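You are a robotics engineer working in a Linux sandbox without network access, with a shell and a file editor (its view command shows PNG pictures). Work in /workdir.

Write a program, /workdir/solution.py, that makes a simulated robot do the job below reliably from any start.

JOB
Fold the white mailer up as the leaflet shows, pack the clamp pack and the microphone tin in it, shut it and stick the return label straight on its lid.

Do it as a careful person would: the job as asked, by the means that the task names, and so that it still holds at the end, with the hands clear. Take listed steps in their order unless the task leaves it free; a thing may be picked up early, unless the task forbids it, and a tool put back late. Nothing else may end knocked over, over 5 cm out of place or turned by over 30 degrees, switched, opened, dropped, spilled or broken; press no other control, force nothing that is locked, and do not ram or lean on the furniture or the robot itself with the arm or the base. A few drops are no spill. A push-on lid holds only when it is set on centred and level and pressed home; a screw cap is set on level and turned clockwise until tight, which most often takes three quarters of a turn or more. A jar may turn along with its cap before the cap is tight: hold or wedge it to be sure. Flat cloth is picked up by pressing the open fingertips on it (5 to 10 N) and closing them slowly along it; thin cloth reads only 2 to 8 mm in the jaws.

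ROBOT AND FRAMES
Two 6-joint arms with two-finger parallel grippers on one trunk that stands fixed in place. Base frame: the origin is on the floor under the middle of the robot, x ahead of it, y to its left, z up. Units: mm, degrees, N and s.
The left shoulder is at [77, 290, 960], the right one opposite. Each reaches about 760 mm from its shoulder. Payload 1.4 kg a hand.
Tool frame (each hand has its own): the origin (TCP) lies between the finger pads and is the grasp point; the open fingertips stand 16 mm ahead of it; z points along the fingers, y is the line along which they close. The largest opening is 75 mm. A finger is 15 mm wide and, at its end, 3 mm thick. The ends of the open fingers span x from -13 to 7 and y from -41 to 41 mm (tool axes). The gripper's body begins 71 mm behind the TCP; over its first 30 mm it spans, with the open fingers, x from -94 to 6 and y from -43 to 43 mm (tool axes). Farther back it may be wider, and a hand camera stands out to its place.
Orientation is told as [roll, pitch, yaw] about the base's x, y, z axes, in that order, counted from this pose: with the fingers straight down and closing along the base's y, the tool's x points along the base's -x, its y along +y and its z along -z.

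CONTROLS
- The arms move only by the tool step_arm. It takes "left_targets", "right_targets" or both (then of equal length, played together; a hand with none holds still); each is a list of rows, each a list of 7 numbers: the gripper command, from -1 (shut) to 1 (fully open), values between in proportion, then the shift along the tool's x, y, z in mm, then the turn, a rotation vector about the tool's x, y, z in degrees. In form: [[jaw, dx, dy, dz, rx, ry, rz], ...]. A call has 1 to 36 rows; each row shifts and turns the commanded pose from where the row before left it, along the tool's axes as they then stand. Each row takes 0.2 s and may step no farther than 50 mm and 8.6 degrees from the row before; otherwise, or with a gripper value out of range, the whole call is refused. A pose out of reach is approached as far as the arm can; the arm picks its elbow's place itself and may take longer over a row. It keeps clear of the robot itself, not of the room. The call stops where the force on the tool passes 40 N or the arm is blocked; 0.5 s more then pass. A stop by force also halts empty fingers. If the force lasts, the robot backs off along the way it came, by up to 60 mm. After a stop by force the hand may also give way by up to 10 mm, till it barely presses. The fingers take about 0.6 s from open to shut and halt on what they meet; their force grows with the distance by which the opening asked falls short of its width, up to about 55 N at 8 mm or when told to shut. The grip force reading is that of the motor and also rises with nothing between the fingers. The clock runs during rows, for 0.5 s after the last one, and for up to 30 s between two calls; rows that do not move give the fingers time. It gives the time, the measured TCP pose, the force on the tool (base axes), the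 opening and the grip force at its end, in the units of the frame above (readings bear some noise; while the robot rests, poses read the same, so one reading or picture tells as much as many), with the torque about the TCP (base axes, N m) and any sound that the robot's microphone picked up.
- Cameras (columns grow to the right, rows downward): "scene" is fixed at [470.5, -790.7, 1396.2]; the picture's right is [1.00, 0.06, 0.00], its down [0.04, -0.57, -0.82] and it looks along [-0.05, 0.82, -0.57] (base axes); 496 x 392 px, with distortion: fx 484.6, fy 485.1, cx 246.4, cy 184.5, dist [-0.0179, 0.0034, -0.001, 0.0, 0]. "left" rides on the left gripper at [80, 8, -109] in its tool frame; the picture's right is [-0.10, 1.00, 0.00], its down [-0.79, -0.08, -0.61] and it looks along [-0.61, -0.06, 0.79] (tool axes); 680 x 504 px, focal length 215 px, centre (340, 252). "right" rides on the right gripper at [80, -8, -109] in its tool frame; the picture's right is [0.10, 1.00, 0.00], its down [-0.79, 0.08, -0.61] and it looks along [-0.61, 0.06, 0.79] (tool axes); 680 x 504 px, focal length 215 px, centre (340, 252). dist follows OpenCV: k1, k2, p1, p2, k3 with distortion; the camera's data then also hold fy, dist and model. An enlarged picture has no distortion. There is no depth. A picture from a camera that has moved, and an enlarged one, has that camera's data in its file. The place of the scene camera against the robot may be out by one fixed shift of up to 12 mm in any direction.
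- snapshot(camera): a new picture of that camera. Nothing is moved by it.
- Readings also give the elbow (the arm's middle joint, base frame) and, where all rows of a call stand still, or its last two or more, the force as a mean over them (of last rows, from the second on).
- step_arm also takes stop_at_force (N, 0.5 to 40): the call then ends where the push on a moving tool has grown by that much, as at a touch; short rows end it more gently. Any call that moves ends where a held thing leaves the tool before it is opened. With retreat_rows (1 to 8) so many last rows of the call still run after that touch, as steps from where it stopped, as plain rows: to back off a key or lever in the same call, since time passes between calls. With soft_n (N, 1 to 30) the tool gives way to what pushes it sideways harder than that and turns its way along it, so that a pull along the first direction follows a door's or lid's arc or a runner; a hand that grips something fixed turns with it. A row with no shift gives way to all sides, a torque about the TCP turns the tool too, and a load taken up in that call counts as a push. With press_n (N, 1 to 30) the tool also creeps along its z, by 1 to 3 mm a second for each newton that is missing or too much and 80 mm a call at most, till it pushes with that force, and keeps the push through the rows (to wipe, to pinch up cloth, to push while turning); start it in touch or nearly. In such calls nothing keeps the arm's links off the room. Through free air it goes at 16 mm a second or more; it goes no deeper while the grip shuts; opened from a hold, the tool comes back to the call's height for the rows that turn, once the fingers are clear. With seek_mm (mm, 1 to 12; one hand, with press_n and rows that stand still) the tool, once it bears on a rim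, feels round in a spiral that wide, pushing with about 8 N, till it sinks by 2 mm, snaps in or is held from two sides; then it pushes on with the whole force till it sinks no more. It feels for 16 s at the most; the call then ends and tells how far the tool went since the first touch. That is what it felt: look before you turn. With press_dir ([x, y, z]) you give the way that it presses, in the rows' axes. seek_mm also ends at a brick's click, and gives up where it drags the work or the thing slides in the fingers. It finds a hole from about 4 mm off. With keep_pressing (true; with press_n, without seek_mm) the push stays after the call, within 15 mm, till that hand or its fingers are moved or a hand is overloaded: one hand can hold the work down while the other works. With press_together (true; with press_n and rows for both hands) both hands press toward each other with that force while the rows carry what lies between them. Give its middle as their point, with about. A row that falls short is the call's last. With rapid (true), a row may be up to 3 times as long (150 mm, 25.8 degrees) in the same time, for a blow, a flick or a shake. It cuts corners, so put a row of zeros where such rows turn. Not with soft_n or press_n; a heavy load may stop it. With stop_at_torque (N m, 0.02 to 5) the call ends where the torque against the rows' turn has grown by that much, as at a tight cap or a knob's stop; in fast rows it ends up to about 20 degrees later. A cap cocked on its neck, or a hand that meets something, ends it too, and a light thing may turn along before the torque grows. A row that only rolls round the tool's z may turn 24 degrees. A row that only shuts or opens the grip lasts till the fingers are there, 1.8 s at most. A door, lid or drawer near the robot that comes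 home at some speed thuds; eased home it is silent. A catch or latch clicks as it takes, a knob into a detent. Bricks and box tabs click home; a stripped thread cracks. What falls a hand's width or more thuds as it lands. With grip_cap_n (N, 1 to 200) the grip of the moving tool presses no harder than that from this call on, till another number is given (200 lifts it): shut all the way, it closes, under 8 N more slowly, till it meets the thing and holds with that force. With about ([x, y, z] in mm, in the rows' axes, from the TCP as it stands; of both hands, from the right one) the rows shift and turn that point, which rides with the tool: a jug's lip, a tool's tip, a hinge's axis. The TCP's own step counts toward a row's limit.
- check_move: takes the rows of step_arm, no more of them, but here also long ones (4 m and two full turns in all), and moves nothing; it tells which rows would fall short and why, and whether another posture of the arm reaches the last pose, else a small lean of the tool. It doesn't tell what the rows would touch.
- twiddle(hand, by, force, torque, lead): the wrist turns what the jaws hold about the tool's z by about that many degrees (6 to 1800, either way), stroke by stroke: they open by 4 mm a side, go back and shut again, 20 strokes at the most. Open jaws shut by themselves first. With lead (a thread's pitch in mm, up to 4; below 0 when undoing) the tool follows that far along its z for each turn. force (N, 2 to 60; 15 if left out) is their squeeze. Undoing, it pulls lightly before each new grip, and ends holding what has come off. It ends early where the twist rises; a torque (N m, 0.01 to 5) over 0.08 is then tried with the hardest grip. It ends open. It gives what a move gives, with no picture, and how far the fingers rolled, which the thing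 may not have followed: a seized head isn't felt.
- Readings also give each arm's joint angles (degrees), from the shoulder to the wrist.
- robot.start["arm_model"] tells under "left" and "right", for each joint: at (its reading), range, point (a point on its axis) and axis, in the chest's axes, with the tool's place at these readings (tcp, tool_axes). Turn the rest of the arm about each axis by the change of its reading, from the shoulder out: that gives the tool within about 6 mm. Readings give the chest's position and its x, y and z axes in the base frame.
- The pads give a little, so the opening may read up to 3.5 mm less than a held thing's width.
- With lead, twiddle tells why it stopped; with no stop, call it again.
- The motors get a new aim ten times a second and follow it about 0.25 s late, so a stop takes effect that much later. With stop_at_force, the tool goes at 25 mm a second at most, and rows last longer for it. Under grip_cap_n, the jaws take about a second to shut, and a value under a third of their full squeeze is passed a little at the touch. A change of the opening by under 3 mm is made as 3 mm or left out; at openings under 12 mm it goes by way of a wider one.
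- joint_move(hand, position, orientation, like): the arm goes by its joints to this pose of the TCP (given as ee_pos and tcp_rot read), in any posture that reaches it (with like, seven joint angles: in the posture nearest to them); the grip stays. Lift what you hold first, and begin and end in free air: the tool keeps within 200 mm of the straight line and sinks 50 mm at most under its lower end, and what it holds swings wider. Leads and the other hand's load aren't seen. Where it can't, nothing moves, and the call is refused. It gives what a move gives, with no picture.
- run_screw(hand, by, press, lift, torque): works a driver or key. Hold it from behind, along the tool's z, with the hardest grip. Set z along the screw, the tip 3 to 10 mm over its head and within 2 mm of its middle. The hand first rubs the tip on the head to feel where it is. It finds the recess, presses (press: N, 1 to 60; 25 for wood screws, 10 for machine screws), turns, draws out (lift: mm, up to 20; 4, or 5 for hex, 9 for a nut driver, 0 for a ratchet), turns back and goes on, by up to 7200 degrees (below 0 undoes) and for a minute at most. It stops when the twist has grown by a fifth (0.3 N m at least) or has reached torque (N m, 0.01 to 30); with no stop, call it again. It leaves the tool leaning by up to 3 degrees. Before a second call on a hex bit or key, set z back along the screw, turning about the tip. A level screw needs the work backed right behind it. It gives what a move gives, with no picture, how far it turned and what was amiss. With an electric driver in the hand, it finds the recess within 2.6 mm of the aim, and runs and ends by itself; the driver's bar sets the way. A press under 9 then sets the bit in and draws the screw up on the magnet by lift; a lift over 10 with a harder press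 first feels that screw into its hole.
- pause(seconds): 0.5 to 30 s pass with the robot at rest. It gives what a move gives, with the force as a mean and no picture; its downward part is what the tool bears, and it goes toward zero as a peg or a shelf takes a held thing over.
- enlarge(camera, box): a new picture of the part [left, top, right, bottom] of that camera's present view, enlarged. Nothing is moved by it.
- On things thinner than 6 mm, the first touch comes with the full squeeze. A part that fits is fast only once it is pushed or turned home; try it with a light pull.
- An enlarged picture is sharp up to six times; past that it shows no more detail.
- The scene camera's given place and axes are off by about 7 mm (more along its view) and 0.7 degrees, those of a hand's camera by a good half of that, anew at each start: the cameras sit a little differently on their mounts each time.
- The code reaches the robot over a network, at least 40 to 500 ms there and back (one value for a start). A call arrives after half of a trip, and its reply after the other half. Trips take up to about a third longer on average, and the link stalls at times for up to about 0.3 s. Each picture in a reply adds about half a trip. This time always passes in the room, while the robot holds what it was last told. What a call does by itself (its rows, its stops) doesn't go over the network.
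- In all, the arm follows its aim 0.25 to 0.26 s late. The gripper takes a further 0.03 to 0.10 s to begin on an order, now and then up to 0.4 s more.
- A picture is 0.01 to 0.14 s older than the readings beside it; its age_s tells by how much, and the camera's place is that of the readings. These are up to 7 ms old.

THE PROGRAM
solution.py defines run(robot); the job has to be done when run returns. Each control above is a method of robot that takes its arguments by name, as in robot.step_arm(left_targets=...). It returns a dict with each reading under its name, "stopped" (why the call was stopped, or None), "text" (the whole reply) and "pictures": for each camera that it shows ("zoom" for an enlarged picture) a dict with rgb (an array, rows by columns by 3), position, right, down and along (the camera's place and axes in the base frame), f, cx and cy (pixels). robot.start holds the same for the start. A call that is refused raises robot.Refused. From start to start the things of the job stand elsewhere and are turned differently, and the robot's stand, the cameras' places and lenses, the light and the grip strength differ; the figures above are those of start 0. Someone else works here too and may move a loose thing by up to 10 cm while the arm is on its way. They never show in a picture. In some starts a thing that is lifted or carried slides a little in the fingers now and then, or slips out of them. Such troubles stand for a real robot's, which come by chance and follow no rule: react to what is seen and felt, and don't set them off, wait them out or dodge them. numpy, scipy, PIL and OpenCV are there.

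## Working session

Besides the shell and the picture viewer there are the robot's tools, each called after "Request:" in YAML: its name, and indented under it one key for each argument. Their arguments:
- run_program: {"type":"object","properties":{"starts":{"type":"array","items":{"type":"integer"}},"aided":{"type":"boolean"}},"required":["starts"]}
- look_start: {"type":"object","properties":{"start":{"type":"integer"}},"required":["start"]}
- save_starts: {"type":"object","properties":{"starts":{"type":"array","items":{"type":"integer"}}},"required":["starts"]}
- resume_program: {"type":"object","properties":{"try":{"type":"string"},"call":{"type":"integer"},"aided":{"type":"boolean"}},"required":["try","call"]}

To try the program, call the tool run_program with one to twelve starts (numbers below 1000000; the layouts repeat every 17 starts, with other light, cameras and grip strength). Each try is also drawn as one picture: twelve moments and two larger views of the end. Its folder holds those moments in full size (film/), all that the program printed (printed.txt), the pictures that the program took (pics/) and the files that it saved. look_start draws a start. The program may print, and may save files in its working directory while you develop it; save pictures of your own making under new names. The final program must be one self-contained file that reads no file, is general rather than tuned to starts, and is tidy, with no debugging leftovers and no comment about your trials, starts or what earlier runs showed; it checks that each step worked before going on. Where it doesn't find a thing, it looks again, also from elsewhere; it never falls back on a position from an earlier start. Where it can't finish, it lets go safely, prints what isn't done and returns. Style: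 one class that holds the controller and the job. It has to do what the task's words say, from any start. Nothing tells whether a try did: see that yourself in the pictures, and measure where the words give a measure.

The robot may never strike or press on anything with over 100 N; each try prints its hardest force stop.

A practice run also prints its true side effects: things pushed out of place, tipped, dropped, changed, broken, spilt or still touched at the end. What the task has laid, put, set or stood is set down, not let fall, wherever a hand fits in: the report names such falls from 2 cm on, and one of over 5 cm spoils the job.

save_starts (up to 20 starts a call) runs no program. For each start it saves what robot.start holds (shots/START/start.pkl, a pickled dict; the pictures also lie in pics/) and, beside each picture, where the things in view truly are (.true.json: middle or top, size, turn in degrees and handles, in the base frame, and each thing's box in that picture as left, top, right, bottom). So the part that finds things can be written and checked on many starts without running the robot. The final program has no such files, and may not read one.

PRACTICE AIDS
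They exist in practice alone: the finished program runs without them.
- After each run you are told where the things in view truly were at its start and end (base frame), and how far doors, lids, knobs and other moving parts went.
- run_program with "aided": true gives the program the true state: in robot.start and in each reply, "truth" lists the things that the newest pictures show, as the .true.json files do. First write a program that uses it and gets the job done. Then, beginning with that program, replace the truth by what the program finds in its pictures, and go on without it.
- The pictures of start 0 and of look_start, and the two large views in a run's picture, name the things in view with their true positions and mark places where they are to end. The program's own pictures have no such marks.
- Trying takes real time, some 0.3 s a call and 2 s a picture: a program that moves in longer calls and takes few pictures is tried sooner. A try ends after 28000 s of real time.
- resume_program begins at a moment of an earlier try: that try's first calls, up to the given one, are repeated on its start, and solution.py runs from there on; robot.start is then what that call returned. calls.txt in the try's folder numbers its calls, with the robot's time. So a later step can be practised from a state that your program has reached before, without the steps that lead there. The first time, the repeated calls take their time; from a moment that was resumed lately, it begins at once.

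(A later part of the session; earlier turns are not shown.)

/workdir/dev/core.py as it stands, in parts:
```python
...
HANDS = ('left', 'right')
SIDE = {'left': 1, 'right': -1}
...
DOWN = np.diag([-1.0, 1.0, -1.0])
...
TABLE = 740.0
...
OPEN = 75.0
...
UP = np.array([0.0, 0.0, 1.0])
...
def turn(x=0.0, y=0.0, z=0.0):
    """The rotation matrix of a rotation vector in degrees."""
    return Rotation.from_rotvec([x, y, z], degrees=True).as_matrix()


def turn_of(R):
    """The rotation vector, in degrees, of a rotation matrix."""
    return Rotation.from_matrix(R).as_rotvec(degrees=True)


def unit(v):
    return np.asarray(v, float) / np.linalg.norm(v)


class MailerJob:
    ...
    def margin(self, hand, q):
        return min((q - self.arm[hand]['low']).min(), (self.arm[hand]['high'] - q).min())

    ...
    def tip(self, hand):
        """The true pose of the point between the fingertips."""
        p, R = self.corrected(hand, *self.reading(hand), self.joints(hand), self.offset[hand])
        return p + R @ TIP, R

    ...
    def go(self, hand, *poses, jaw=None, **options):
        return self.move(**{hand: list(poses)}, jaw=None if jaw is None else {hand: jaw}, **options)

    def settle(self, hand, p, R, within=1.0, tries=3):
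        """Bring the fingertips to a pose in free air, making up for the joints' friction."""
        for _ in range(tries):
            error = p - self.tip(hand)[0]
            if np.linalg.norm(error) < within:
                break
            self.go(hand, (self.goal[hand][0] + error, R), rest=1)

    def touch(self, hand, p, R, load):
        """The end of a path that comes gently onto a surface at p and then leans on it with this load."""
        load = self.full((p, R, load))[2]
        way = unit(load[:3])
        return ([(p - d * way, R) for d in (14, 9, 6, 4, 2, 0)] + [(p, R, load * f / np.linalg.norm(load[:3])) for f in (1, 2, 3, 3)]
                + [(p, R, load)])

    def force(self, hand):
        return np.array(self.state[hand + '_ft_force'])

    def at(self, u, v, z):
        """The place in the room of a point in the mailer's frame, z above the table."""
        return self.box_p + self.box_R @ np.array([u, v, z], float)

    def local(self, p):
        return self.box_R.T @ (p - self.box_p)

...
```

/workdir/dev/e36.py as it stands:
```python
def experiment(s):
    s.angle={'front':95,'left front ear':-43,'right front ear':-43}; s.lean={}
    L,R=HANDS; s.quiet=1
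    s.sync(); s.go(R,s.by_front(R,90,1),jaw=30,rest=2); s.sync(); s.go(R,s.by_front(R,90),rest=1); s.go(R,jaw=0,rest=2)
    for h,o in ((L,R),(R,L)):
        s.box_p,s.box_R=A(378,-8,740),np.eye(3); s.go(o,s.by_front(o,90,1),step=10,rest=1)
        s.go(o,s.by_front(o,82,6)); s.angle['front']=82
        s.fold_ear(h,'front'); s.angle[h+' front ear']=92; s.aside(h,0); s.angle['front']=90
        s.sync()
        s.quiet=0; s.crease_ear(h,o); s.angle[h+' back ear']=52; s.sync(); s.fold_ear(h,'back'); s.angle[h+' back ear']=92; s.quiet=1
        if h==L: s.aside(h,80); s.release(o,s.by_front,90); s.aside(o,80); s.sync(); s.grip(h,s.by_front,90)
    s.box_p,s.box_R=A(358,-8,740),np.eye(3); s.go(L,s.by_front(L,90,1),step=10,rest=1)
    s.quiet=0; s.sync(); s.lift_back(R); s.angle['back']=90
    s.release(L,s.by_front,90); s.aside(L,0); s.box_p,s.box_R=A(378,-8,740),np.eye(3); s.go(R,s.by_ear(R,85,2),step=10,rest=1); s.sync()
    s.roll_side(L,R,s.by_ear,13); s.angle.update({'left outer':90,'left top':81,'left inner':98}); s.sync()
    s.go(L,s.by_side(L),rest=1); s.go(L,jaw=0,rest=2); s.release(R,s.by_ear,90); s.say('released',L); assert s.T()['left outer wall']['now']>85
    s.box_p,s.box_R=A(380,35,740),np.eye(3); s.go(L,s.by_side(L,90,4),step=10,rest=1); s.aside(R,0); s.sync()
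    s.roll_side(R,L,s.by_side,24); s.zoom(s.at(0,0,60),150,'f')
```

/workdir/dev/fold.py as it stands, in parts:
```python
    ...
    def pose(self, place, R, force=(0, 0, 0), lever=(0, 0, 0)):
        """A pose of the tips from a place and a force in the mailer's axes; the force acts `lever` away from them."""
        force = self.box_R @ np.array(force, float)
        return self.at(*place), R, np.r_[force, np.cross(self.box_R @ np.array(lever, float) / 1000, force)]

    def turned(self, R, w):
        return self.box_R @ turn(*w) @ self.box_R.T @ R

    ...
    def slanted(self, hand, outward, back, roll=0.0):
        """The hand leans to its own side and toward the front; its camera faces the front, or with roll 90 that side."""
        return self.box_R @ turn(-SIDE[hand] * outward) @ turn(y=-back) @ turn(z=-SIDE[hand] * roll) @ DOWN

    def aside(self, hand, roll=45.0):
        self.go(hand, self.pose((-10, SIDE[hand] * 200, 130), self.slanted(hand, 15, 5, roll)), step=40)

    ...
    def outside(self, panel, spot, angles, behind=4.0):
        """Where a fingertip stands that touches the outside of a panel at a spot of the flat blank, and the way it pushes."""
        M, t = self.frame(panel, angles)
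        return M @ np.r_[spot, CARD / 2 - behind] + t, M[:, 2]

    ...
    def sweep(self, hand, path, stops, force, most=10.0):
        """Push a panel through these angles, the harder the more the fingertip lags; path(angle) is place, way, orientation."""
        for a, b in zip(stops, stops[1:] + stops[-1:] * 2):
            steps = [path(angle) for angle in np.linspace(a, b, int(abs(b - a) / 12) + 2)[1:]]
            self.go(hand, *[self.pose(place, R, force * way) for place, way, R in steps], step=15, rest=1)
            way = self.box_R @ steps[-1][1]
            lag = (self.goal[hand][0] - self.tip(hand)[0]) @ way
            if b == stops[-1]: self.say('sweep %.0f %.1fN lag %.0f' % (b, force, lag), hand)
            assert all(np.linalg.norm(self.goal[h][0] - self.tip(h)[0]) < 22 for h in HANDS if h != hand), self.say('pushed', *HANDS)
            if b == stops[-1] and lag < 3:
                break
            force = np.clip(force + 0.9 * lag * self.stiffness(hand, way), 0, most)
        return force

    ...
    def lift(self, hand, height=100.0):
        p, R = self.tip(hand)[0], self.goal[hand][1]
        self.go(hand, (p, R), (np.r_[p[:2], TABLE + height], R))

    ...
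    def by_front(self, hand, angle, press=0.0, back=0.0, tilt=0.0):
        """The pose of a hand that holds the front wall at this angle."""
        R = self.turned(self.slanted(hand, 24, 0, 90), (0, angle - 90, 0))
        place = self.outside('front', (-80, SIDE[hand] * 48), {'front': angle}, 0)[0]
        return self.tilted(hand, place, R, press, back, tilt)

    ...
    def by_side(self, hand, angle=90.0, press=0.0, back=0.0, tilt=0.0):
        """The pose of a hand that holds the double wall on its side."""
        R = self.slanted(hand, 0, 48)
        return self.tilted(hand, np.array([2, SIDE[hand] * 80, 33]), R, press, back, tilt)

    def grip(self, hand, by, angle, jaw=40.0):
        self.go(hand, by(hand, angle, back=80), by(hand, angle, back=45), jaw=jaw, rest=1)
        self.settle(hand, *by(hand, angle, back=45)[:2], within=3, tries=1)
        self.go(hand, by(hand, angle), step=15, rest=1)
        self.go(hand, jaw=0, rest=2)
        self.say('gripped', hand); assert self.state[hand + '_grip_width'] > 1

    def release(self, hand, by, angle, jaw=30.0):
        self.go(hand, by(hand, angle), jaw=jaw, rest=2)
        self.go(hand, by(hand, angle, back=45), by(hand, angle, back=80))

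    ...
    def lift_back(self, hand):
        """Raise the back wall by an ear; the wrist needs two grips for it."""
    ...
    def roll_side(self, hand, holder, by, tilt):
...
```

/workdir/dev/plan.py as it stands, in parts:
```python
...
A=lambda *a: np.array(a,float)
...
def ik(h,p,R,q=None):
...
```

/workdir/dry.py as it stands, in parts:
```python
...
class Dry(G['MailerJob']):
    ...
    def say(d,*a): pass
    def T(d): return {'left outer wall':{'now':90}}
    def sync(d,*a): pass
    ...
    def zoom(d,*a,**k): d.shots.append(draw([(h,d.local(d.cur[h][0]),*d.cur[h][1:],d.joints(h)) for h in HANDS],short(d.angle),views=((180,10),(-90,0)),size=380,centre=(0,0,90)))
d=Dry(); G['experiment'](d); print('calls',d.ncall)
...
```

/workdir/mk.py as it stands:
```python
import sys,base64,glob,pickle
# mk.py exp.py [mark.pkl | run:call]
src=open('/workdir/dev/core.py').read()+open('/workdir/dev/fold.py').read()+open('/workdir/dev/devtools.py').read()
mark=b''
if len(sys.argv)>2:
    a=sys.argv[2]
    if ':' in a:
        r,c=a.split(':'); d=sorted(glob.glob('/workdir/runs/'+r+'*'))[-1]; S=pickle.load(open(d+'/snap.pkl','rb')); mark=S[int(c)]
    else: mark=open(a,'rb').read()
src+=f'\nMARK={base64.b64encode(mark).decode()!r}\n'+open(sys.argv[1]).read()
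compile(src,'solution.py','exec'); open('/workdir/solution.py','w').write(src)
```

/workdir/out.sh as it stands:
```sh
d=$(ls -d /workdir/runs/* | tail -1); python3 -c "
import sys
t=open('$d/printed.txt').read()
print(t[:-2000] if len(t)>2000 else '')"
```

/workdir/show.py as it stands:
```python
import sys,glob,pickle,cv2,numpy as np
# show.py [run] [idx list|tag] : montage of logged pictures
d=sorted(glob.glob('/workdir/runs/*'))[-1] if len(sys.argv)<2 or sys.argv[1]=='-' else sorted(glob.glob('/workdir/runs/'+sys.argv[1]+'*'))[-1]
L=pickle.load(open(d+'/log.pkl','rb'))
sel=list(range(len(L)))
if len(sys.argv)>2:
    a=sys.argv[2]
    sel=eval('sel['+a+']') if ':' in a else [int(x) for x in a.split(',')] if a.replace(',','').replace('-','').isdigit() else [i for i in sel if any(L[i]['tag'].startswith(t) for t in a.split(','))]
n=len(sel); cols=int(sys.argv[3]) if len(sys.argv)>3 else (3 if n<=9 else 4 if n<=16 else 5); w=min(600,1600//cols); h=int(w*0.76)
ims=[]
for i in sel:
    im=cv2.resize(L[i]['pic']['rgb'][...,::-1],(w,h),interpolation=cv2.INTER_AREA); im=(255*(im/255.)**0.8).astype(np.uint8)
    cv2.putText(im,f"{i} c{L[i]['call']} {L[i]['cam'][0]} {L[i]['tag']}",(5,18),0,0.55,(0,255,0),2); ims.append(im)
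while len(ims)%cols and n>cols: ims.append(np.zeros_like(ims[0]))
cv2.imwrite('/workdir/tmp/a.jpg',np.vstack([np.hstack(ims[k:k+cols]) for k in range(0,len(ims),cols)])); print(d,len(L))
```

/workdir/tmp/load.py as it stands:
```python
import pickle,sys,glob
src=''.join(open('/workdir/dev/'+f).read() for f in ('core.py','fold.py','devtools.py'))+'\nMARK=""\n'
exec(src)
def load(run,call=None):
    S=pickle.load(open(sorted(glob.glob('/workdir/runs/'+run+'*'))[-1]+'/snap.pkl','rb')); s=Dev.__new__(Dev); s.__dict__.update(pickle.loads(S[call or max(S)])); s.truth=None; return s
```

View /workdir/runs/069_start0/film.png

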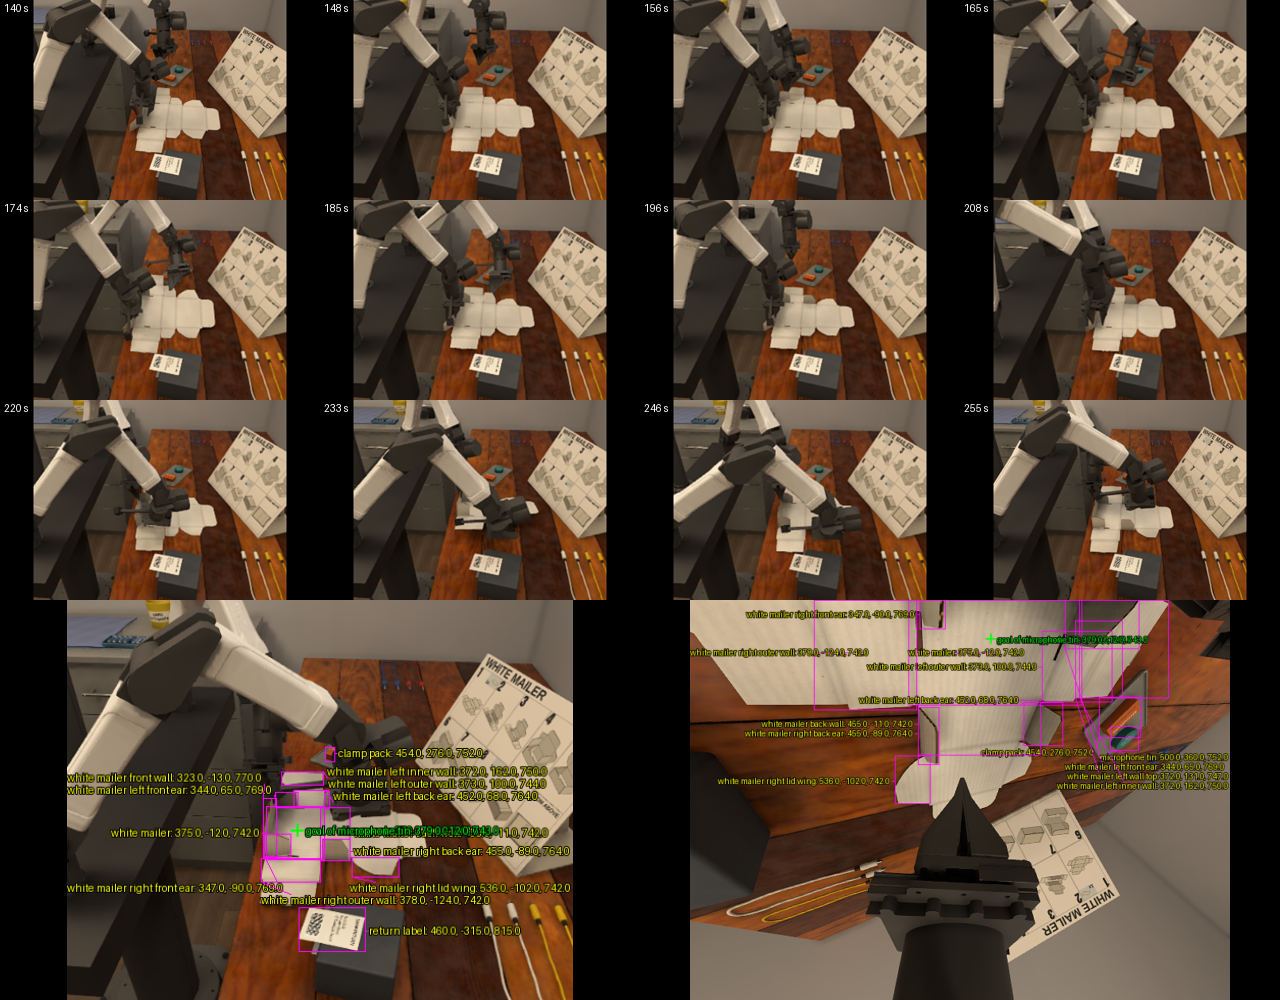

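```bash
cd /workdir && cat > tmp/t.py <<'E'
exec(open('tmp/load.py').read())
for c in (111,112,120,121,122,129,137,138):
    try: s=load('069',c)
    except KeyError: continue
    print(c,'box',s.box_p[:2],turn_of(s.box_R)[2].round(1),'Lgoal',s.goal['left'][0],s.goal['left'][2][:3],'tip',s.tip('left')[0],'F',s.force('left'),'r',turn_of(s.goal['left'][1]@s.tip('left')[1].T))
E
python3 tmp/t.py
```

```text
111 box [377.5  -9.7] -1.0 Lgoal [326.9  39.2 770.1] [0. 0. 0.] tip [329.5  38.9 773.4] F [-0.6  1.9  1.8] r [0.4 0.5 0.4]
112 box [378.  -8.] 0.0 Lgoal [326.6  40.  770.1] [ 0.  0. -1.] tip [329.7  38.6 773.4] F [1.1 0.3 3.8] r [0.3 0.5 0.8]
120 box [378.  -8.] 0.0 Lgoal [322.6  40.  769.8] [ 0.  0. -6.] tip [326.1  39.1 772.2] F [-0.2  1.7  8.6] r [ 0.2  0.5 -0.6]
121 box [378.  -8.] 0.0 Lgoal [322.6  40.  769.8] [ 0.  0. -6.] tip [326.1  39.1 772.2] F [0.6 1.7 8.1] r [ 0.2  0.5 -0.5]
122 box [378.  -8.] 0.0 Lgoal [322.6  40.  769.8] [ 0.  0. -6.] tip [326.1  39.  772.2] F [-0.6  1.7  9.5] r [ 0.2  0.5 -0.5]
129 box [386.5  -8.9] 1.0 Lgoal [334.2  38.2 770.1] [ 0.  0. -3.] tip [336.8  34.3 774.3] F [-2.   3.1  3.5] r [1.6 0.5 0.1]
137 box [392.4 -12. ] 1.0 Lgoal [334.2  38.2 770.1] [ 0.  0. -3.] tip [336.6  34.  774.1] F [-1.3  2.3  3.9] r [1.5 0.5 0.1]
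138 box [358.  -8.] 0.0 Lgoal [306.6  40.  770.1] [ 0.  0. -1.] tip [317.4  30.6 773.7] F [ 2.4 -1.1  0.7] r [1.8 1.4 0. ]
```

```bash
cd /workdir && python3 - <<'E'
s=open('dev/fold.py').read()
s=s.replace('''    def release(self, hand''','''    def carry(self, hand, by, angle, x, y):
        """Slide the mailer, which this hand holds, to a place and square to the robot."""
        place = self.local(self.tip(hand)[0])
        self.box_p, self.box_R = np.array([x, y, TABLE]), np.eye(3)
        p, R = self.at(*place), by(hand, angle)[1]
        self.go(hand, (p, R), step=10, rest=1)
        self.settle(hand, p, R, within=4)
        self.box_p = self.box_p + (self.tip(hand)[0] - p) * [1, 1, 0]
        self.say('carried', hand)

    def release(self, hand''')
open('dev/fold.py','w').write(s)
E
cat > dev/e38.py <<'E'
def experiment(s):
    L,R=HANDS; s.quiet=0
    s.sync(); s.carry(L,s.by_front,90,352,-8)
    s.sync(); s.go(L,s.by_front(L,90,3)); s.lift_back(R); s.angle['back']=90
    s.release(L,s.by_front,90); s.aside(L,0); s.sync(); s.carry(R,s.by_ear,85,378,-8); s.sync()
    s.roll_side(L,R,s.by_ear,13); s.angle.update({'left outer':90,'left top':81,'left inner':98}); s.sync()
    s.go(L,s.by_side(L),rest=1); s.go(L,jaw=0,rest=2); s.release(R,s.by_ear,90); s.say('released',L); assert s.T()['left outer wall']['now']>85
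    s.sync(); s.carry(L,s.by_side,90,380,35); s.aside(R,0); s.sync()
    s.roll_side(R,L,s.by_side,24); s.zoom(s.at(0,0,60),150,'f')
E
python3 mk.py dev/e38.py 069:137 && python3 - <<'E'
s=open('/workdir/dev/e38.py').read().replace("L,R=HANDS;","L,R=HANDS; s.lean={}; s.angle={'front':90,'left front ear':92,'right front ear':92,'left back ear':92,'right back ear':92}; s.go(L,s.by_front(L,90));")
open('/workdir/tmp/d.py','w').write(s)
E
python3 dry.py tmp/d.py 378 -8 0 8
```

```text
18 carry:605 rbody:Rw=7
21 roll_side:691 rbody:Rw=7
calls 46
```

Request:
resume_program:
  try: "069_start0"
  call: 137
  aided: true

```text
start 0: the program ran to its end; ended at 347 s after 47 calls; force stops 0; side effects: ml box left side is still touched; ml box left inner is still touched; picture: runs/070_start0/film.png
truly, at the start (base frame, mm): white mailer middle [432.0, -7.0, 741.0], turned -121.0 degrees; clamp pack middle [454.0, 276.0, 752.0], turned -25.0 degrees; white mailer inside top [435.0, -9.0, 743.0], turned -121.0 degrees; microphone tin middle [500.0, 360.0, 752.0], turned -29.0 degrees; return label middle [460.0, -315.0, 815.0], turned -101.0 degrees; white mailer left front ear middle [417.0, 122.0, 741.0], turned to -0.0 degrees (shut 90.0, open 0.0); white mailer front wall middle [364.0, 35.0, 741.0], turned to 0.0 degrees (shut 90.0, open 0.0); white mailer right front ear middle [312.0, -54.0, 741.0], turned to -0.0 degrees (shut 90.0, open 0.0); white mailer right wall top middle [358.0, -130.0, 741.0], turned to -0.0 degrees (shut 90.0, open 0.0); white mailer right inner wall middle [342.0, -156.0, 741.0], turned to -0.0 degrees (shut 90.0, open 0.0); white mailer left outer wall middle [490.0, 89.0, 741.0], turned to -0.0 degrees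 (shut 90.0, open 0.0); white mailer right outer wall middle [374.0, -103.0, 741.0], turned to -0.0 degrees (shut 90.0, open 0.0); white mailer left wall top middle [506.0, 117.0, 741.0], turned to -0.0 degrees (shut 90.0, open 0.0); white mailer left inner wall middle [522.0, 143.0, 741.0], turned to -0.0 degrees (shut 90.0, open 0.0); white mailer right back ear middle [446.0, -135.0, 741.0], turned to 0.0 degrees (shut 90.0, open 0.0); loan tray middle [477.0, 318.0, 744.0], turned -29.0 degrees
truly, at the end (base frame, mm): white mailer middle [380.0, 43.0, 741.0], turned -89.0 degrees; clamp pack middle [454.0, 276.0, 752.0], turned -25.0 degrees; white mailer inside top [384.0, 43.0, 743.0], turned -89.0 degrees; microphone tin middle [500.0, 360.0, 752.0], turned -29.0 degrees; return label middle [460.0, -315.0, 815.0], turned -101.0 degrees; white mailer left inner wall middle [379.0, 119.0, 772.0], turned to 99.2 degrees (shut 90.0, open 0.0); white mailer right outer wall middle [381.0, -41.0, 770.0], turned to 89.7 degrees (shut 90.0, open 0.0); white mailer left outer wall middle [379.0, 126.0, 770.0], turned to 90.3 degrees (shut 90.0, open 0.0); white mailer right inner wall middle [381.0, -33.0, 773.0], turned to 107.7 degrees (shut 90.0, open 0.0); white mailer left wall top middle [379.0, 122.0, 799.0], turned to 81.3 degrees (shut 90.0, open 0.0); white mailer right front ear middle [351.0, -38.0, 769.0], turned to 89.5 degrees (shut 90.0, open 0.0); white mailer right wall top middle [381.0, -38.0, 800.0], turned to 70.1 degrees (shut 90.0, open 0.0); white mailer left front ear middle [350.0, 122.0, 769.0], turned to 89.8 degrees (shut 90.0, open 0.0); white mailer left back ear middle [409.0, 123.0, 770.0], turned to 89.8 degrees (shut 90.0, open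 0.0); white mailer right back ear middle [411.0, -37.0, 770.0], turned to 89.5 degrees (shut 90.0, open 0.0); white mailer left lid wing middle [434.0, 136.0, 849.0], turned to 1.3 degrees (shut 90.0, open 0.0)
truly, parts that move: white mailer left front ear turns from 90 (shut) to 0 (open) degrees: -0 at the start, -43.3 to 172 on the way, 89.8 at the end; white mailer front wall turns from 90 (shut) to 0 (open) degrees: 0 at the start, 0 to 94.7 on the way, 90 at the end; white mailer right front ear turns from 90 (shut) to 0 (open) degrees: -0 at the start, -43.3 to 172 on the way, 89.5 at the end; white mailer right wall top turns from 90 (shut) to 0 (open) degrees: -0 at the start, -0 to 98.7 on the way, 70.1 at the end; white mailer right inner wall turns from 90 (shut) to 0 (open) degrees: -0 at the start, -0 to 107.7 on the way, 107.7 at the end; white mailer left outer wall turns from 90 (shut) to 0 (open) degrees: -0 at the start, -0 to 90.6 on the way, 90.3 at the end; white mailer right outer wall turns from 90 (shut) to 0 (open) degrees: -0 at the start, -0 to 90.5 on the way, 89.7 at the end; white mailer left wall top turns from 90 (shut) to 0 (open) degrees: -0 at the start, -0 to 98.7 on the way, 81.3 at the end
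8.2,44.1) d(6,4,4) r(1,-1,1) F(2,-0,1) w31 LFe=94 RFe=98 LBe=94 RBe=95 Lo=90 Ro=2 Lt=99 Rt=1 Li=16 Lw=1 Rw=1 |box -4,-6,1 y3 t0
163 f L(-6.1,65.4,30.4) d(-3,6,-8) r(3,-0,-0) F(-1,5,3) w33 F=90 LFe=94 RFe=98 LBe=93 RBe=94 Lo=90 Ro=2 Lt=99 Rt=1 Li=48 Rw=1 |box -3,-6,1 y2 t0
164 i L(-2.0,75.0,29.2) d(-7,6,-5) r(1,2,-1) F(1,-2,1) w10 B=87 LFe=90 RFe=98 LBe=90 RBe=94 Lo=90 Ro=2 Lt=77 Rt=1 Li=103 Rw=1 |box -2,-7,1 y1 t0
   ! 165 heard: click
165 j L(-3.1,75.1,25.8) d(-6,5,-2) r(0,2,-0) F(2,-3,7) w10 B=87 LFe=90 RFe=98 LBe=89 RBe=94 Lo=90 Ro=2 Lt=80 Rt=1 Li=100 Rw=1 |box -2,-7,1 y1 t0
166 open L(2.6,79.9,30.1) d(-1,0,3) r(0,-1,0) F(-0,-0,-0) w30 B=87 LFe=89 RFe=98 LBe=89 RBe=94 Lo=90 Ro=2 Lt=81 Rt=1 Li=98 Rw=1 |box -2,-6,2 y1 t0
170 released L(2.7,81.7,32.2) d(-1,-2,1) r(0,-0,0) F(-0,2,0) w9 F=90 B=88 LFe=90 RFe=98 LBe=90 RBe=93 Lo=90 Lt=81 Li=99 Lw=1 Rw=1 |box 0,1,2 y0 t0
171 carried L(2.6,80.7,31.5) d(-1,2,1) r(0,0,0) F(0,-2,-0) w9 F=90 B=88 LFe=90 RFe=98 LBe=90 RBe=93 Lo=90 Lt=81 Li=99 Lw=1 Rw=1 |box -1,-2,2 y0 t0
173 tilted L(2.2,96.6,29.8) d(-0,-2,4) r(-1,-1,1) F(1,-1,4) w9 F=90 B=88 LFe=90 LBe=89 Lo=90 Lt=81 Rt=1 Li=99 Ri=1 Lw=1 |box -2,9,33 y-1 t22
174 under R(-13.0,-165.6,80.4) d(-3,0,-4) r(-1,0,-0) F(1,-0,1) w0 F=90 B=88 LFe=90 LBe=89 Lo=90 Ro=1 Lt=81 Rt=1 Li=99 Ri=1 Lw=1 |box -2,9,33 y-1 t22
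175 down R(-12.7,-140.3,60.2) d(-3,0,-4) r(-1,1,-0) F(3,-2,1) w0 F=90 LFe=90 RFe=98 LBe=90 Lo=90 Ro=42 Lt=81 Rt=6 Li=99 Ri=5 Lw=1 |box 0,2,4 y0 t1
177 a R(-19.9,-76.4,97.4) d(4,-1,1) r(0,-0,-1) F(-2,-3,2) w10 LFe=90 RFe=98 LBe=90 Lo=90 Ro=90 Lt=81 Rt=8 Li=99 Ri=7 Lw=1 Rw=1 |box -1,2,2 y-1 t1
178 b R(-13.7,-65.3,64.0) d(5,-2,-3) r(-1,-0,-1) F(-2,-5,4) w63 LFe=90 RFe=98 LBe=90 RBe=94 Lo=90 Ro=90 Lt=81 Rt=38 Li=99 Ri=13 Rw=1 |box 0,3,1 y1 t0
179 d R(-14.5,-69.6,43.6) d(6,-2,4) r(-1,-1,-0) F(1,-1,3) w30 F=90 LFe=90 RFe=97 LBe=90 RBe=93 Lo=90 Ro=90 Lt=81 Rt=99 Li=99 Ri=20 |box 0,4,1 y1 t0
180 f R(-8.8,-65.6,29.1) d(-0,-6,-6) r(-3,0,-0) F(-2,-3,4) w32 F=90 LFe=90 RFe=95 LBe=90 RBe=93 Lo=90 Ro=90 Lt=81 Rt=99 Li=99 Ri=50 |box 0,4,1 y1 t0
181 i R(-5.2,-75.6,28.7) d(-4,-5,-5) r(-2,1,0) F(0,2,2) w11 F=90 LFe=90 RFe=90 LBe=90 RBe=90 Lo=90 Ro=90 Lt=81 Rt=70 Li=99 Ri=108 |box 1,5,1 y1 t0
182 j R(-7.4,-75.0,21.2) d(-2,-5,3) r(-2,0,-1) F(3,3,5) w11 F=90 LFe=90 RFe=90 LBe=90 RBe=90 Lo=90 Ro=90 Lt=81 Rt=70 Li=99 Ri=108 |box 1,5,1 y1 t0
183 open R(-1.1,-80.0,28.5) d(3,0,5) r(-2,-1,-0) F(1,1,-2) w30 LFe=90 RFe=90 LBe=90 RBe=90 Lo=90 Ro=90 Lt=81 Rt=70 Li=99 Ri=108 Lw=1 |box 0,4,1 y1 t0
```

```bash
cd /workdir
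python3 - <<'E'
s=open('dev/fold.py').read()
s=s.replace("""            self.go(hand, *[self.pose(place, R, force * way) for place, way, R in steps], step=15, rest=1)""","""            self.go(hand, *[(*self.pose(place, R, force * way), *jaw) for place, way, R, *jaw in steps], step=15, rest=1, through=True)""")
s+='''
    def press_home(self, hand):
        """Press on the top of a double wall, so that its tab goes into the slot."""
        side, R = SIDE[hand], self.slanted(hand, 52, 25)
        self.go(hand, self.pose((-9, side * 68, 95), R), jaw=0, rest=1)
        self.go(hand, *self.touch(hand, *self.pose((-9, side * 66, 62), R, (0, 0, -12))), rest=3)
        self.say('pressed', hand)
        self.lift(hand, 110)

    # ---------------------------------------------------------------- the lid

    def fold_wing(self, hand):
        """Sweep a wing round with the front finger, the other being behind the lid, and pinch it flat."""
        side, panel = SIDE[hand], hand + ' wing'
        R = self.slanted(hand, 55, 0, -90)

        def wing(angle, behind=3.0):
            p, way = self.outside(panel, (156, side * 110), {'back': 90, panel: angle}, behind)
            jaw = np.interp(angle, [100, 135, 180], [58, 40, 0])
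            return p + [jaw / 2, 0, 0], way, R, jaw

        p, _, _, jaw = wing(0, 20)
        self.go(hand, self.pose(p + [0, side * 50, 70], R), self.pose(p, R), jaw=jaw, rest=1)
        self.say('behind', hand)
        self.sweep(hand, wing, [0, 45, 90, 125], 2.5, 5)
        self.go(hand, *[(*self.pose(p, R, 2 * way), jaw) for p, way, R, jaw in map(wing, (135, 150, 165, 180))], rest=3)
        self.say('flat', hand)
        self.go(hand, *[(*self.pose(p, R), jaw) for p, way, R, jaw in map(wing, (160, 135, 110, 90, 70))], through=True)
        self.go(hand, self.pose(wing(70)[0] + [0, side * 60, 50], R))
        self.say('rest', hand)

    def crease_flap(self, hand):
        """Take the upright tuck flap from above and bend it toward the front."""
        def held(angle, press=0.0, back=0.0):
            R = self.turned(self.slanted(hand, 8, 0, 90), (0, -angle, 0))
            place = self.outside('flap', (228, SIDE[hand] * 15), {'back': 90, 'flap': angle}, 0)[0]
            return self.pose(place - back * self.box_R.T @ R[:, 2], R, -press * UP)

        self.go(hand, held(0, back=70), held(0, back=45), jaw=50, rest=1)
        self.go(hand, held(0), step=15, rest=1)
        self.go(hand, jaw=0, rest=2)
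        self.say('gripped', hand)
        self.go(hand, *[held(a, 4) for a in np.linspace(0, 80, 9)], rest=1)
        self.say('bent', hand)
        self.go(hand, *[held(a, 1) for a in np.linspace(70, 40, 4)])
        self.go(hand, jaw=30, rest=2)
        self.go(hand, held(40, back=55))
        self.say('rest', hand)

    def shut(self, hand):
        """Push the flap down, pinch the corner that it makes with the lid, and lead it into the mailer."""
        v = SIDE[hand] * 10

        def stance(lean):
            return self.turned(self.slanted(hand, 5, 0, 90), (0, -lean, 0))

        def flap(angle, behind=2.0):
            p, way = self.outside('flap', (246, v), {'back': 90, 'flap': angle}, behind)
            jaw = np.interp(angle, [100, 135], [58, 36])
            return p + [jaw / 2, 0, 0], unit(way - 0.8 * UP), stance(0), jaw

        def corner(lid, flap, lean, press, reach=36.0):
            """One fingertip lies on the flap, `reach` from its crease, and the other on the lid."""
            angles = {'back': 90, 'lid': lid, 'flap': flap}
            p = self.outside('flap', (208.5 + reach, v), angles, 1.5)[0]
            on_lid, normal = self.outside('lid', (160, v), angles, 1.5)
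            across = turn(y=-lean) @ [1, 0, 0]
            jaw = (on_lid - p) @ normal / (across @ normal)
            return *self.pose(p + across * jaw / 2, stance(lean), -press * UP), jaw

        p, _, R, jaw = flap(36)
        self.go(hand, self.pose(p + [0, 0, 45], R), jaw=jaw, rest=1)
        self.sweep(hand, flap, [36, 75, 110, 135], 2, 6)
        for lid, lean in ((20, 5), (40, 18), (58, 33)):
            self.go(hand, corner(lid - 10, 138, lean - 6, 3), corner(lid, 138, lean, 3), step=10, rest=1, through=True)
            self.say('lid %d' % lid, hand)
        self.go(hand, corner(66, 130, 36, 3, 33), corner(73, 120, 36, 3, 30), step=10, rest=1, through=True)
        self.say('in', hand)
        rear = self.outside('lid', (168, v), {'back': 90, 'lid': 75}, 1.5)[0]
        self.go(hand, (*self.pose(rear - turn(y=-8) @ [OPEN / 2, 0, 0], stance(8), -4 * UP), OPEN), step=8, swing=5, rest=1, through=True)
        self.say('open', hand)
        rear = self.outside('lid', (172, v), {'back': 90, 'lid': 90}, 1.5)[0]
        for press in (5, 9, 14):
            self.go(hand, (*self.pose(rear - turn(y=12) @ [OPEN / 2, 0, 0], stance(-12), -press * UP, (37, 0, 0)), OPEN), step=5, rest=2)
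            self.say('press', hand)
        self.lift(hand, 150)
        self.say('rest', hand)
'''
open('dev/fold.py','w').write(s)
E
cat > dev/e39.py <<'E'
def experiment(s):
    L,R=HANDS; s.quiet=0
    s.angle={'front':90,'back':90,**{h+k:a for h in HANDS for k,a in ((' front ear',90),(' back ear',90),(' outer',90),(' top',81),(' inner',99))}}
    s.sync(); s.go(R,s.by_side(R,back=80)); s.press_home(R); s.sync()
    s.fold_wing(R); s.angle['right wing']=90; s.aside(R,80); s.release(L,s.by_side,90); s.aside(L,0); s.sync(); s.grip(R,s.by_front,90); s.go(R,s.by_front(R,90,6)); s.sync()
    s.fold_wing(L); s.angle['left wing']=90; s.aside(L,0); s.release(R,s.by_front,90); s.sync(); s.zoom(s.at(0,0,90),170,'w')
    s.crease_flap(R); s.angle['flap']=90; s.sync(); s.shut(R); s.zoom(s.at(0,0,60),150,'f')
E
python3 mk.py dev/e39.py 070:183 && sed 's/s.sync(); s.go(R,s.by_side(R,back=80))/s.go(L,s.by_side(L)); s.go(R,s.by_side(R,back=80))/' dev/e39.py > tmp/d.py && python3 dry.py tmp/d.py 380 43 0 10
```

```text
4 :899 rboard=10
10 fold_wing sweep:459 rjoint=10
UNREACHABLE right fold_wing sweep:459 1
11 fold_wing sweep:459 rbody:Rw=-4
UNREACHABLE right fold_wing:735 0
12 fold_wing:735 rbody:Rw=-15
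UNREACHABLE right fold_wing:737 0
20 grip:596 rbody:Rw=9
22 :900 rbody:Rw=9
26 fold_wing sweep:459 lbody:Lw=-4
27 fold_wing:735 lbody:Lw=-15
31 release:611 rbody:Rw=9
UNREACHABLE right crease_flap:748 0
UNREACHABLE right crease_flap:749 0
UNREACHABLE right crease_flap:752 0
UNREACHABLE right shut:781 0
UNREACHABLE right shut sweep:459 0
UNREACHABLE right shut sweep:459 0
UNREACHABLE right shut sweep:459 0
44 shut:784 rjoint=10
48 shut:789 rbody:flap=-7
49 shut:793 rbody:flap=-8
50 shut:793 rbody:flap=-8
51 shut:793 rbody:flap=-8
52 shut lift:478 rjoint=8
calls 52
```

```bash
cd /workdir && cat > tmp/p9.py <<'E'
exec(open('dev/plan.py').read())
print(s.arm['right']['low'],s.arm['right']['high'])
def sl(h,o,b,r): return turn(-SIDE[h]*o)@turn(y=-b)@turn(z=-SIDE[h]*r)@DOWN
h='right'
def m(pl,R):
    q,miss=ik(h,s.at(*pl),R); return (s.margin(h,q) if miss<1 else -miss),q
for x in (350,380):
  for y in (-20,10,43):
    s.box_p=A(x,y,740); o=f'{x} {y} wing'
    for roll in (-90,90):
      for lean in (50,60,70):
        r=[m(pl,sl(h,lean,0,roll)) for pl in ((100,-110,106),(42,-72,106),(50,-33,106))]; k=np.argmin([a for a,_ in r]); q=r[k][1]
        o+=f" {roll}/{lean}:{r[k][0]:.0f}(j{np.minimum(q-s.arm[h]['low'],s.arm[h]['high']-q).argmin()+1})"
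    o+=' flap'
    for lean in (20,30,40,50):
        r=[m(pl,turn(y=-a)@sl(h,lean,0,90)) for pl,a in (((51,-15,178),0),((51,-45,225),0),((55,-10,190),0),((32,-15,162),80),((-15,-10,80),36))]; o+=f" {lean}:"+','.join(f'{a:.0f}' for a,_ in r)
    print(o)
E
python3 tmp/p9.py
```

```text
[-148.  -88.    2.  -88.    2. -118.] [173. 118. 175.  88. 178. 118.]
350 -20 wing -90/50:8(j6) -90/60:7(j6) -90/70:1(j6) 90/50:39(j5) 90/60:28(j5) 90/70:18(j5) flap 20:26,16,23,12,38 30:36,25,33,4,29 40:45,33,42,-15,23 50:44,41,44,-40,18
350 10 wing -90/50:2(j6) -90/60:-4(j6) -90/70:-26(j6) 90/50:40(j5) 90/60:29(j5) 90/70:19(j5) flap 20:25,15,21,16,44 30:36,25,33,8,35 40:47,35,44,1,28 50:46,44,46,-18,23
350 43 wing -90/50:-13(j6) -90/60:-25(j6) -90/70:-50(j6) 90/50:41(j5) 90/60:31(j5) 90/70:21(j5) flap 20:22,13,18,22,52 30:35,25,32,13,42 40:48,37,45,6,35 50:48,46,48,1,29
380 -20 wing -90/50:10(j6) -90/60:8(j6) -90/70:3(j6) 90/50:39(j5) 90/60:28(j5) 90/70:18(j5) flap 20:22,12,18,13,42 30:32,21,28,6,34 40:41,29,38,1,28 50:43,37,43,-15,24
380 10 wing -90/50:3(j6) -90/60:0(j6) -90/70:-20(j6) 90/50:39(j5) 90/60:29(j5) 90/70:19(j5) flap 20:20,10,15,17,48 30:31,21,28,10,40 40:42,31,39,5,33 50:45,41,45,0,28
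380 43 wing -90/50:-7(j6) -90/60:-19(j6) -90/70:-43(j6) 90/50:41(j5) 90/60:30(j5) 90/70:20(j5) flap 20:16,6,10,22,55 30:30,20,26,15,46 40:43,32,40,9,39 50:47,44,47,4,34
```

```bash
cd /workdir && python3 - <<'E'
s=open('dev/fold.py').read()
s=s.replace("""        R = self.slanted(hand, 55, 0, -90)

""","\n")
s=s.replace("return p + [jaw / 2, 0, 0], way, R, jaw","return p + [jaw / 2, 0, 0], way, self.slanted(hand, np.interp(angle, [30, 120], [52, 64]), 0, 90), jaw")
s=s.replace("p, _, _, jaw = wing(0, 20)","p, _, R, jaw = wing(0, 24)")
s=s.replace("self.slanted(hand, 8, 0, 90), (0, -angle, 0))","self.slanted(hand, 24, 0, 90), (0, -angle, 0))")
s=s.replace("self.turned(self.slanted(hand, 5, 0, 90), (0, -lean, 0))","self.turned(self.slanted(hand, 24, 0, 90), (0, -lean, 0))")
s=s.replace("""self.go(hand, self.pose(wing(70)[0] + [0, side * 60, 50], R))""","""self.go(hand, self.pose(wing(70)[0] + [0, side * 50, 50], R))""")
open('dev/fold.py','w').write(s)
E
python3 mk.py dev/e39.py 070:183 && python3 dry.py tmp/d.py 380 43 0 10
```

```text
4 :898 rboard=10
11 fold_wing sweep:459 rbody:Rw=-2
12 fold_wing:734 rbody:Rw=-8
20 grip:596 rbody:Rw=9
22 :899 rbody:Rw=9
26 fold_wing sweep:459 lbody:Lw=-3
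27 fold_wing:734 lbody:Lw=-8
31 release:611 rbody:Rw=9
UNREACHABLE right shut:780 0
41 shut sweep:459 rjoint=9
45 shut:783 rbody:flap=9
46 shut:783 rbody:flap=8
48 shut:788 rbody:flap=-7
49 shut:792 rbody:flap=-16
50 shut:792 rbody:flap=-16
51 shut:792 rbody:flap=-16
calls 52
```

```bash
cd /workdir && python3 - <<'E'
s=open('dev/fold.py').read()
s=s.replace("self.turned(self.slanted(hand, 24, 0, 90), (0, -lean, 0))","self.turned(self.slanted(hand, 28, 0, 90), (0, -lean, 0))")
s=s.replace("self.go(hand, self.pose(p + [0, 0, 45], R), jaw=jaw, rest=1)","self.go(hand, self.pose(p + [-15, 0, 32], R), self.pose(p + [0, 0, 20], R), jaw=jaw, rest=1)")
open('dev/fold.py','w').write(s)
E
python3 mk.py dev/e39.py 070:183 && python3 dry.py tmp/d.py 380 43 0 10 | grep -v 'body:[RLf]'
```

```text
4 :898 rboard=10
calls 52
```

Request:
resume_program:
  try: "070_start0"
  call: 183
  aided: true

```text
start 0: the program ran to its end; ended at 444 s after 52 calls; force stops 0; side effects: none; picture: runs/071_start0/film.png
truly, at the start (base frame, mm): white mailer middle [432.0, -7.0, 741.0], turned -121.0 degrees; clamp pack middle [454.0, 276.0, 752.0], turned -25.0 degrees; white mailer inside top [435.0, -9.0, 743.0], turned -121.0 degrees; microphone tin middle [500.0, 360.0, 752.0], turned -29.0 degrees; return label middle [460.0, -315.0, 815.0], turned -101.0 degrees; white mailer left front ear middle [417.0, 122.0, 741.0], turned to -0.0 degrees (shut 90.0, open 0.0); white mailer front wall middle [364.0, 35.0, 741.0], turned to 0.0 degrees (shut 90.0, open 0.0); white mailer right front ear middle [312.0, -54.0, 741.0], turned to -0.0 degrees (shut 90.0, open 0.0); white mailer right wall top middle [358.0, -130.0, 741.0], turned to -0.0 degrees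 (shut 90.0, open 0.0); white mailer right inner wall middle [342.0, -156.0, 741.0], turned to -0.0 degrees (shut 90.0, open 0.0); white mailer left outer wall middle [490.0, 89.0, 741.0], turned to -0.0 degrees (shut 90.0, open 0.0); white mailer right outer wall middle [374.0, -103.0, 741.0], turned to -0.0 degrees (shut 90.0, open 0.0); white mailer left wall top middle [506.0, 117.0, 741.0], turned to -0.0 degrees (shut 90.0, open 0.0); white mailer left inner wall middle [522.0, 143.0, 741.0], turned to -0.0 degrees (shut 90.0, open 0.0); white mailer right back ear middle [446.0, -135.0, 741.0], turned to 0.0 degrees (shut 90.0, open 0.0); loan tray middle [477.0, 318.0, 744.0], turned -29.0 degrees
truly, at the end (base frame, mm): white mailer middle [352.0, 49.0, 741.0], turned -87.0 degrees; clamp pack middle [454.0, 276.0, 752.0], turned -25.0 degrees; white mailer inside top [356.0, 49.0, 743.0], turned -87.0 degrees; microphone tin middle [500.0, 360.0, 752.0], turned -29.0 degrees; return label middle [460.0, -315.0, 815.0], turned -101.0 degrees; white mailer tuck flap middle [370.0, 50.0, 913.0], turned to 41.3 degrees (shut 90.0, open 0.0); white mailer lid middle [396.0, 51.0, 848.0], turned to 8.1 degrees (shut 90.0, open 0.0); white mailer right lid wing middle [379.0, -21.0, 845.0], turned to 91.3 degrees (shut 90.0, open 0.0); white mailer left lid wing middle [372.0, 122.0, 845.0], turned to 90.8 degrees (shut 90.0, open 0.0); white mailer right inner wall middle [357.0, -39.0, 798.0], turned to 67.9 degrees (shut 90.0, open 0.0); white mailer back wall middle [404.0, 51.0, 770.0], turned to 90.4 degrees (shut 90.0, open 0.0); white mailer right wall top middle [358.0, -67.0, 791.0], turned to 50.9 degrees (shut 90.0, open 0.0); white mailer right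 back ear middle [385.0, -29.0, 768.0], turned to 90.2 degrees (shut 90.0, open 0.0); white mailer right front ear middle [327.0, -31.0, 769.0], turned to 92.5 degrees (shut 90.0, open 0.0); white mailer front wall middle [301.0, 46.0, 770.0], turned to 89.3 degrees (shut 90.0, open 0.0); white mailer left wall top middle [348.0, 129.0, 799.0], turned to 81.2 degrees (shut 90.0, open 0.0)
truly, parts that move: white mailer left front ear turns from 90 (shut) to 0 (open) degrees: -0 at the start, -0 to 94.5 on the way, 89.4 at the end; white mailer front wall turns from 90 (shut) to 0 (open) degrees: 0 at the start, 0 to 90 on the way, 89.3 at the end; white mailer right front ear turns from 90 (shut) to 0 (open) degrees: -0 at the start, -0 to 97.8 on the way, 92.5 at the end; white mailer right wall top turns from 90 (shut) to 0 (open) degrees: -0 at the start, -0 to 98.7 on the way, 50.9 at the end; white mailer right inner wall turns from 90 (shut) to 0 (open) degrees: -0 at the start, -0 to 107.7 on the way, 67.9 at the end; white mailer left outer wall turns from 90 (shut) to 0 (open) degrees: -0 at the start, -0 to 90.6 on the way, 89.6 at the end; white mailer right outer wall turns from 90 (shut) to 0 (open) degrees: -0 at the start, -0 to 90.5 on the way, 53.8 at the end; white mailer left wall top turns from 90 (shut) to 0 (open) degrees: -0 at the start, -0 to 98.7 on the way, 81.2 at the end
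92 |box 0,0,1 y0 t0
207 sweep 125 2.8N lag -4 L(46.9,51.6,106.1) d(-6,1,0) r(0,2,1) F(2,2,-0) w45 F=89 lid=-2 RFe=90 LBe=89 RBe=89 Ro=85 Lt=81 Rt=60 Li=98 Ri=79 Lw=128 |box 0,0,1 y0 t0
208 flat L(51.4,42.7,106.7) d(-3,-9,-1) r(-0,0,-1) F(-5,5,1) w6 F=89 lid=3 RFe=89 LBe=89 RBe=89 Ro=85 Lt=81 Rt=60 Ri=79 Lw=172 |box 1,-0,2 y0 t0
210 rest L(45.1,135.8,150.6) d(0,2,6) r(1,-1,0) F(-0,-1,-2) w58 F=89 B=87 LFe=89 RFe=89 RBe=89 Ro=85 Lt=81 Rt=60 Ri=79 Lw=91 Rw=92 |box 1,-0,1 y0 t0
217 gripped R(49.7,-19.7,185.9) d(2,5,-8) r(-3,0,-0) F(-1,-1,-0) w2 B=88 lid=2 RBe=89 Lo=90 Lt=81 Rt=55 Li=98 Ri=63 Lw=91 Rw=91 |box -2,-1,2 y0 t1
218 bent R(32.4,-19.0,162.6) d(-0,4,-1) r(-2,-1,0) F(1,-0,5) w2 F=89 B=88 lid=6 flap=83 RFe=89 RBe=89 Lt=81 Rt=56 Ri=63 Lw=91 Rw=91 |box -3,3,7 y-2 t7
221 rest R(9.9,-39.8,214.3) d(-3,2,-2) r(-2,0,-0) F(2,1,-0) w30 lid=1 flap=41 LFe=89 LBe=89 Lo=90 Lt=81 Rt=56 Li=98 Ri=63 Lw=91 Rw=91 |box -2,4,1 y-1 t0
225 sweep 135 0.0N lag 2 R(39.2,-13.9,135.0) d(2,4,-2) r(-2,-0,-0) F(2,1,1) w36 F=89 B=88 flap=41 RFe=89 RBe=89 Lt=81 Rt=56 Ri=63 Lw=91 Rw=91 |box 0,0,1 y0 t0
226 lid 20 R(26.2,-12.7,129.6) d(-10,3,-9) r(-2,2,-0) F(3,3,6) w26 F=89 B=90 lid=7 flap=32 RFe=89 RBe=89 Lt=81 Rt=56 Ri=63 Lw=91 Rw=91 |box -3,1,1 y-1 t0
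227 lid 40 R(15.1,-12.3,123.1) d(-17,2,-19) r(-3,4,1) F(3,-1,7) w30 F=89 B=91 lid=15 flap=42 RFe=89 RBe=89 Lt=81 Rt=57 Ri=64 Lw=91 Rw=91 |box -4,1,1 y-1 t0
228 lid 58 R(13.8,-3.3,123.1) d(-26,-7,-38) r(-4,8,1) F(-1,-2,10) w30 F=89 B=91 lid=19 flap=50 RFe=90 RBe=89 Lt=81 Rt=41 Ri=80 Lw=91 Rw=92 |box -5,10,1 y-2 t0
229 in R(9.1,-1.0,120.3) d(-34,-9,-52) r(-7,9,3) F(1,-3,13) w36 F=89 B=91 lid=21 flap=54 RFe=92 RBe=90 Lt=81 Rt=36 Ri=85 Lw=91 Rw=93 |box -5,11,1 y-2 t0
230 open R(-3.7,6.2,115.7) d(-39,-16,-45) r(-6,11,1) F(-4,-4,13) w75 F=89 B=91 lid=16 flap=40 RFe=92 RBe=90 Lt=81 Rt=49 Ri=71 Lw=91 Rw=92 |box -3,19,4 y0 t3
231 press R(-15.8,0.3,89.8) d(-33,-10,-22) r(-4,9,-0) F(-1,-1,11) w75 F=89 B=91 lid=17 flap=68 RFe=92 RBe=90 Ro=54 Rt=48 Ri=73 Lw=91 Rw=92 |box -17,19,1 y4 t0
232 press R(-16.3,-0.0,89.0) d(-32,-10,-21) r(-4,9,-0) F(1,-0,15) w75 F=89 B=91 lid=17 flap=68 RFe=92 RBe=90 Ro=54 Rt=48 Ri=72 Lw=91 Rw=92 |box -17,19,1 y4 t0
233 press R(-17.0,-0.2,88.0) d(-32,-10,-20) r(-4,9,-0) F(-1,-2,18) w75 F=89 B=91 lid=17 flap=68 RFe=92 RBe=90 Ro=54 Rt=48 Ri=72 Lw=91 Rw=92 |box -17,19,1 y4 t0
234 rest R(-23.5,-6.3,142.0) d(7,6,8) r(-1,-1,-0) F(-3,-2,-2) w75 F=89 B=90 lid=8 flap=41 RFe=92 RBe=90 Lt=81 Rt=51 Ri=68 Lw=91 Rw=91 |box -30,17,1 y1 t0
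```

```bash
cd /workdir && sh out.sh; python3 show.py - 0:2 2
```

```text
186 pressed R(-13.2,-69.8,56.5) d(4,4,5) r(-1,-1,0) F(1,-0,10) w0 LFe=90 RFe=90 LBe=90 RBe=90 Lo=90 Ro=90 Lt=81 Rt=71 Li=99 Ri=106 Rw=1 |box -0,-1,1 y0 t0
188 behind R(108.8,-109.0,111.9) d(-4,-1,-6) r(-2,1,-1) F(1,-0,1) w58 F=89 B=88 LFe=90 LBe=90 RBe=89 Lo=90 Lt=81 Li=99 Lw=1 Rw=1 |box 0,0,1 y0 t0
191 sweep 125 3.2N lag -6 R(49.3,-51.2,116.5) d(-8,-1,-10) r(-2,3,0) F(-0,-3,2) w45 F=89 lid=-4 LFe=90 LBe=90 Lo=90 Lt=81 Rt=70 Li=99 Lw=1 Rw=132 |box -1,0,1 y-1 t0
192 flat R(49.6,-40.4,111.7) d(-1,7,-6) r(-2,0,0) F(-5,-5,2) w6 F=89 lid=2 LFe=90 LBe=90 Lo=90 Lt=81 Rt=70 Li=99 Lw=1 Rw=172 |box 0,1,2 y-1 t0
194 rest R(41.5,-140.2,146.7) d(4,3,9) r(-2,-1,-1) F(-2,1,-1) w58 F=89 B=88 lid=-1 LFe=90 LBe=90 Lo=90 Lt=81 Rt=70 Li=99 Lw=1 Rw=92 |box 0,1,1 y-1 t0
202 gripped R(-51.3,-46.3,33.4) d(-0,-2,-3) r(-2,0,-0) F(-1,-2,1) w2 F=89 B=88 lid=-1 LFe=89 RFe=89 RBe=89 Ro=90 Rt=70 Ri=105 Lw=1 Rw=92 |box 3,-0,2 y0 t0
204 behind L(109.5,112.7,111.1) d(-5,-3,-5) r(-0,1,0) F(0,0,1) w58 F=89 B=88 lid=-1 RFe=90 LBe=89 RBe=89 Ro=85 Rt=59 Ri=80 Lw=1 Rw=92 |box 0,0,1 y0 t0
207 sweep 125 2.8N lag -4 L(46.9,51.6,106.1) d(-6,1,0) r(0,2,1) F(2,2,-0) w45 F=89 lid=-2 RFe=90 LBe=89 RBe=89 Ro=85 Lt=81 Rt=60 Li=98 Ri=79 Lw=128 |box 0,0,1 y0 t0
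208 flat L(51.4,42.7,106.7) d(-3,-9,-1) r(-0,0,-1) F(-5,5,1) w6 F=89 lid=3 RFe=89 LBe=89 RBe=89 Ro=85 Lt=81 Rt=60 Ri=79 Lw=172 |box 1,-0,2 y0 t0
210 rest L(45.1,135.8,150.6) d(0,2,6) r(1,-1,0) F(-0,-1,-2) w58 F=89 B=87 LFe=89 RFe=89 RBe=89 Ro=85 Lt=81 Rt=60 Ri=79 Lw=91 Rw=92 |box 1,-0,1 y0 t0
217 gripped R(49.7,-1
/workdir/runs/071_start0 2
```

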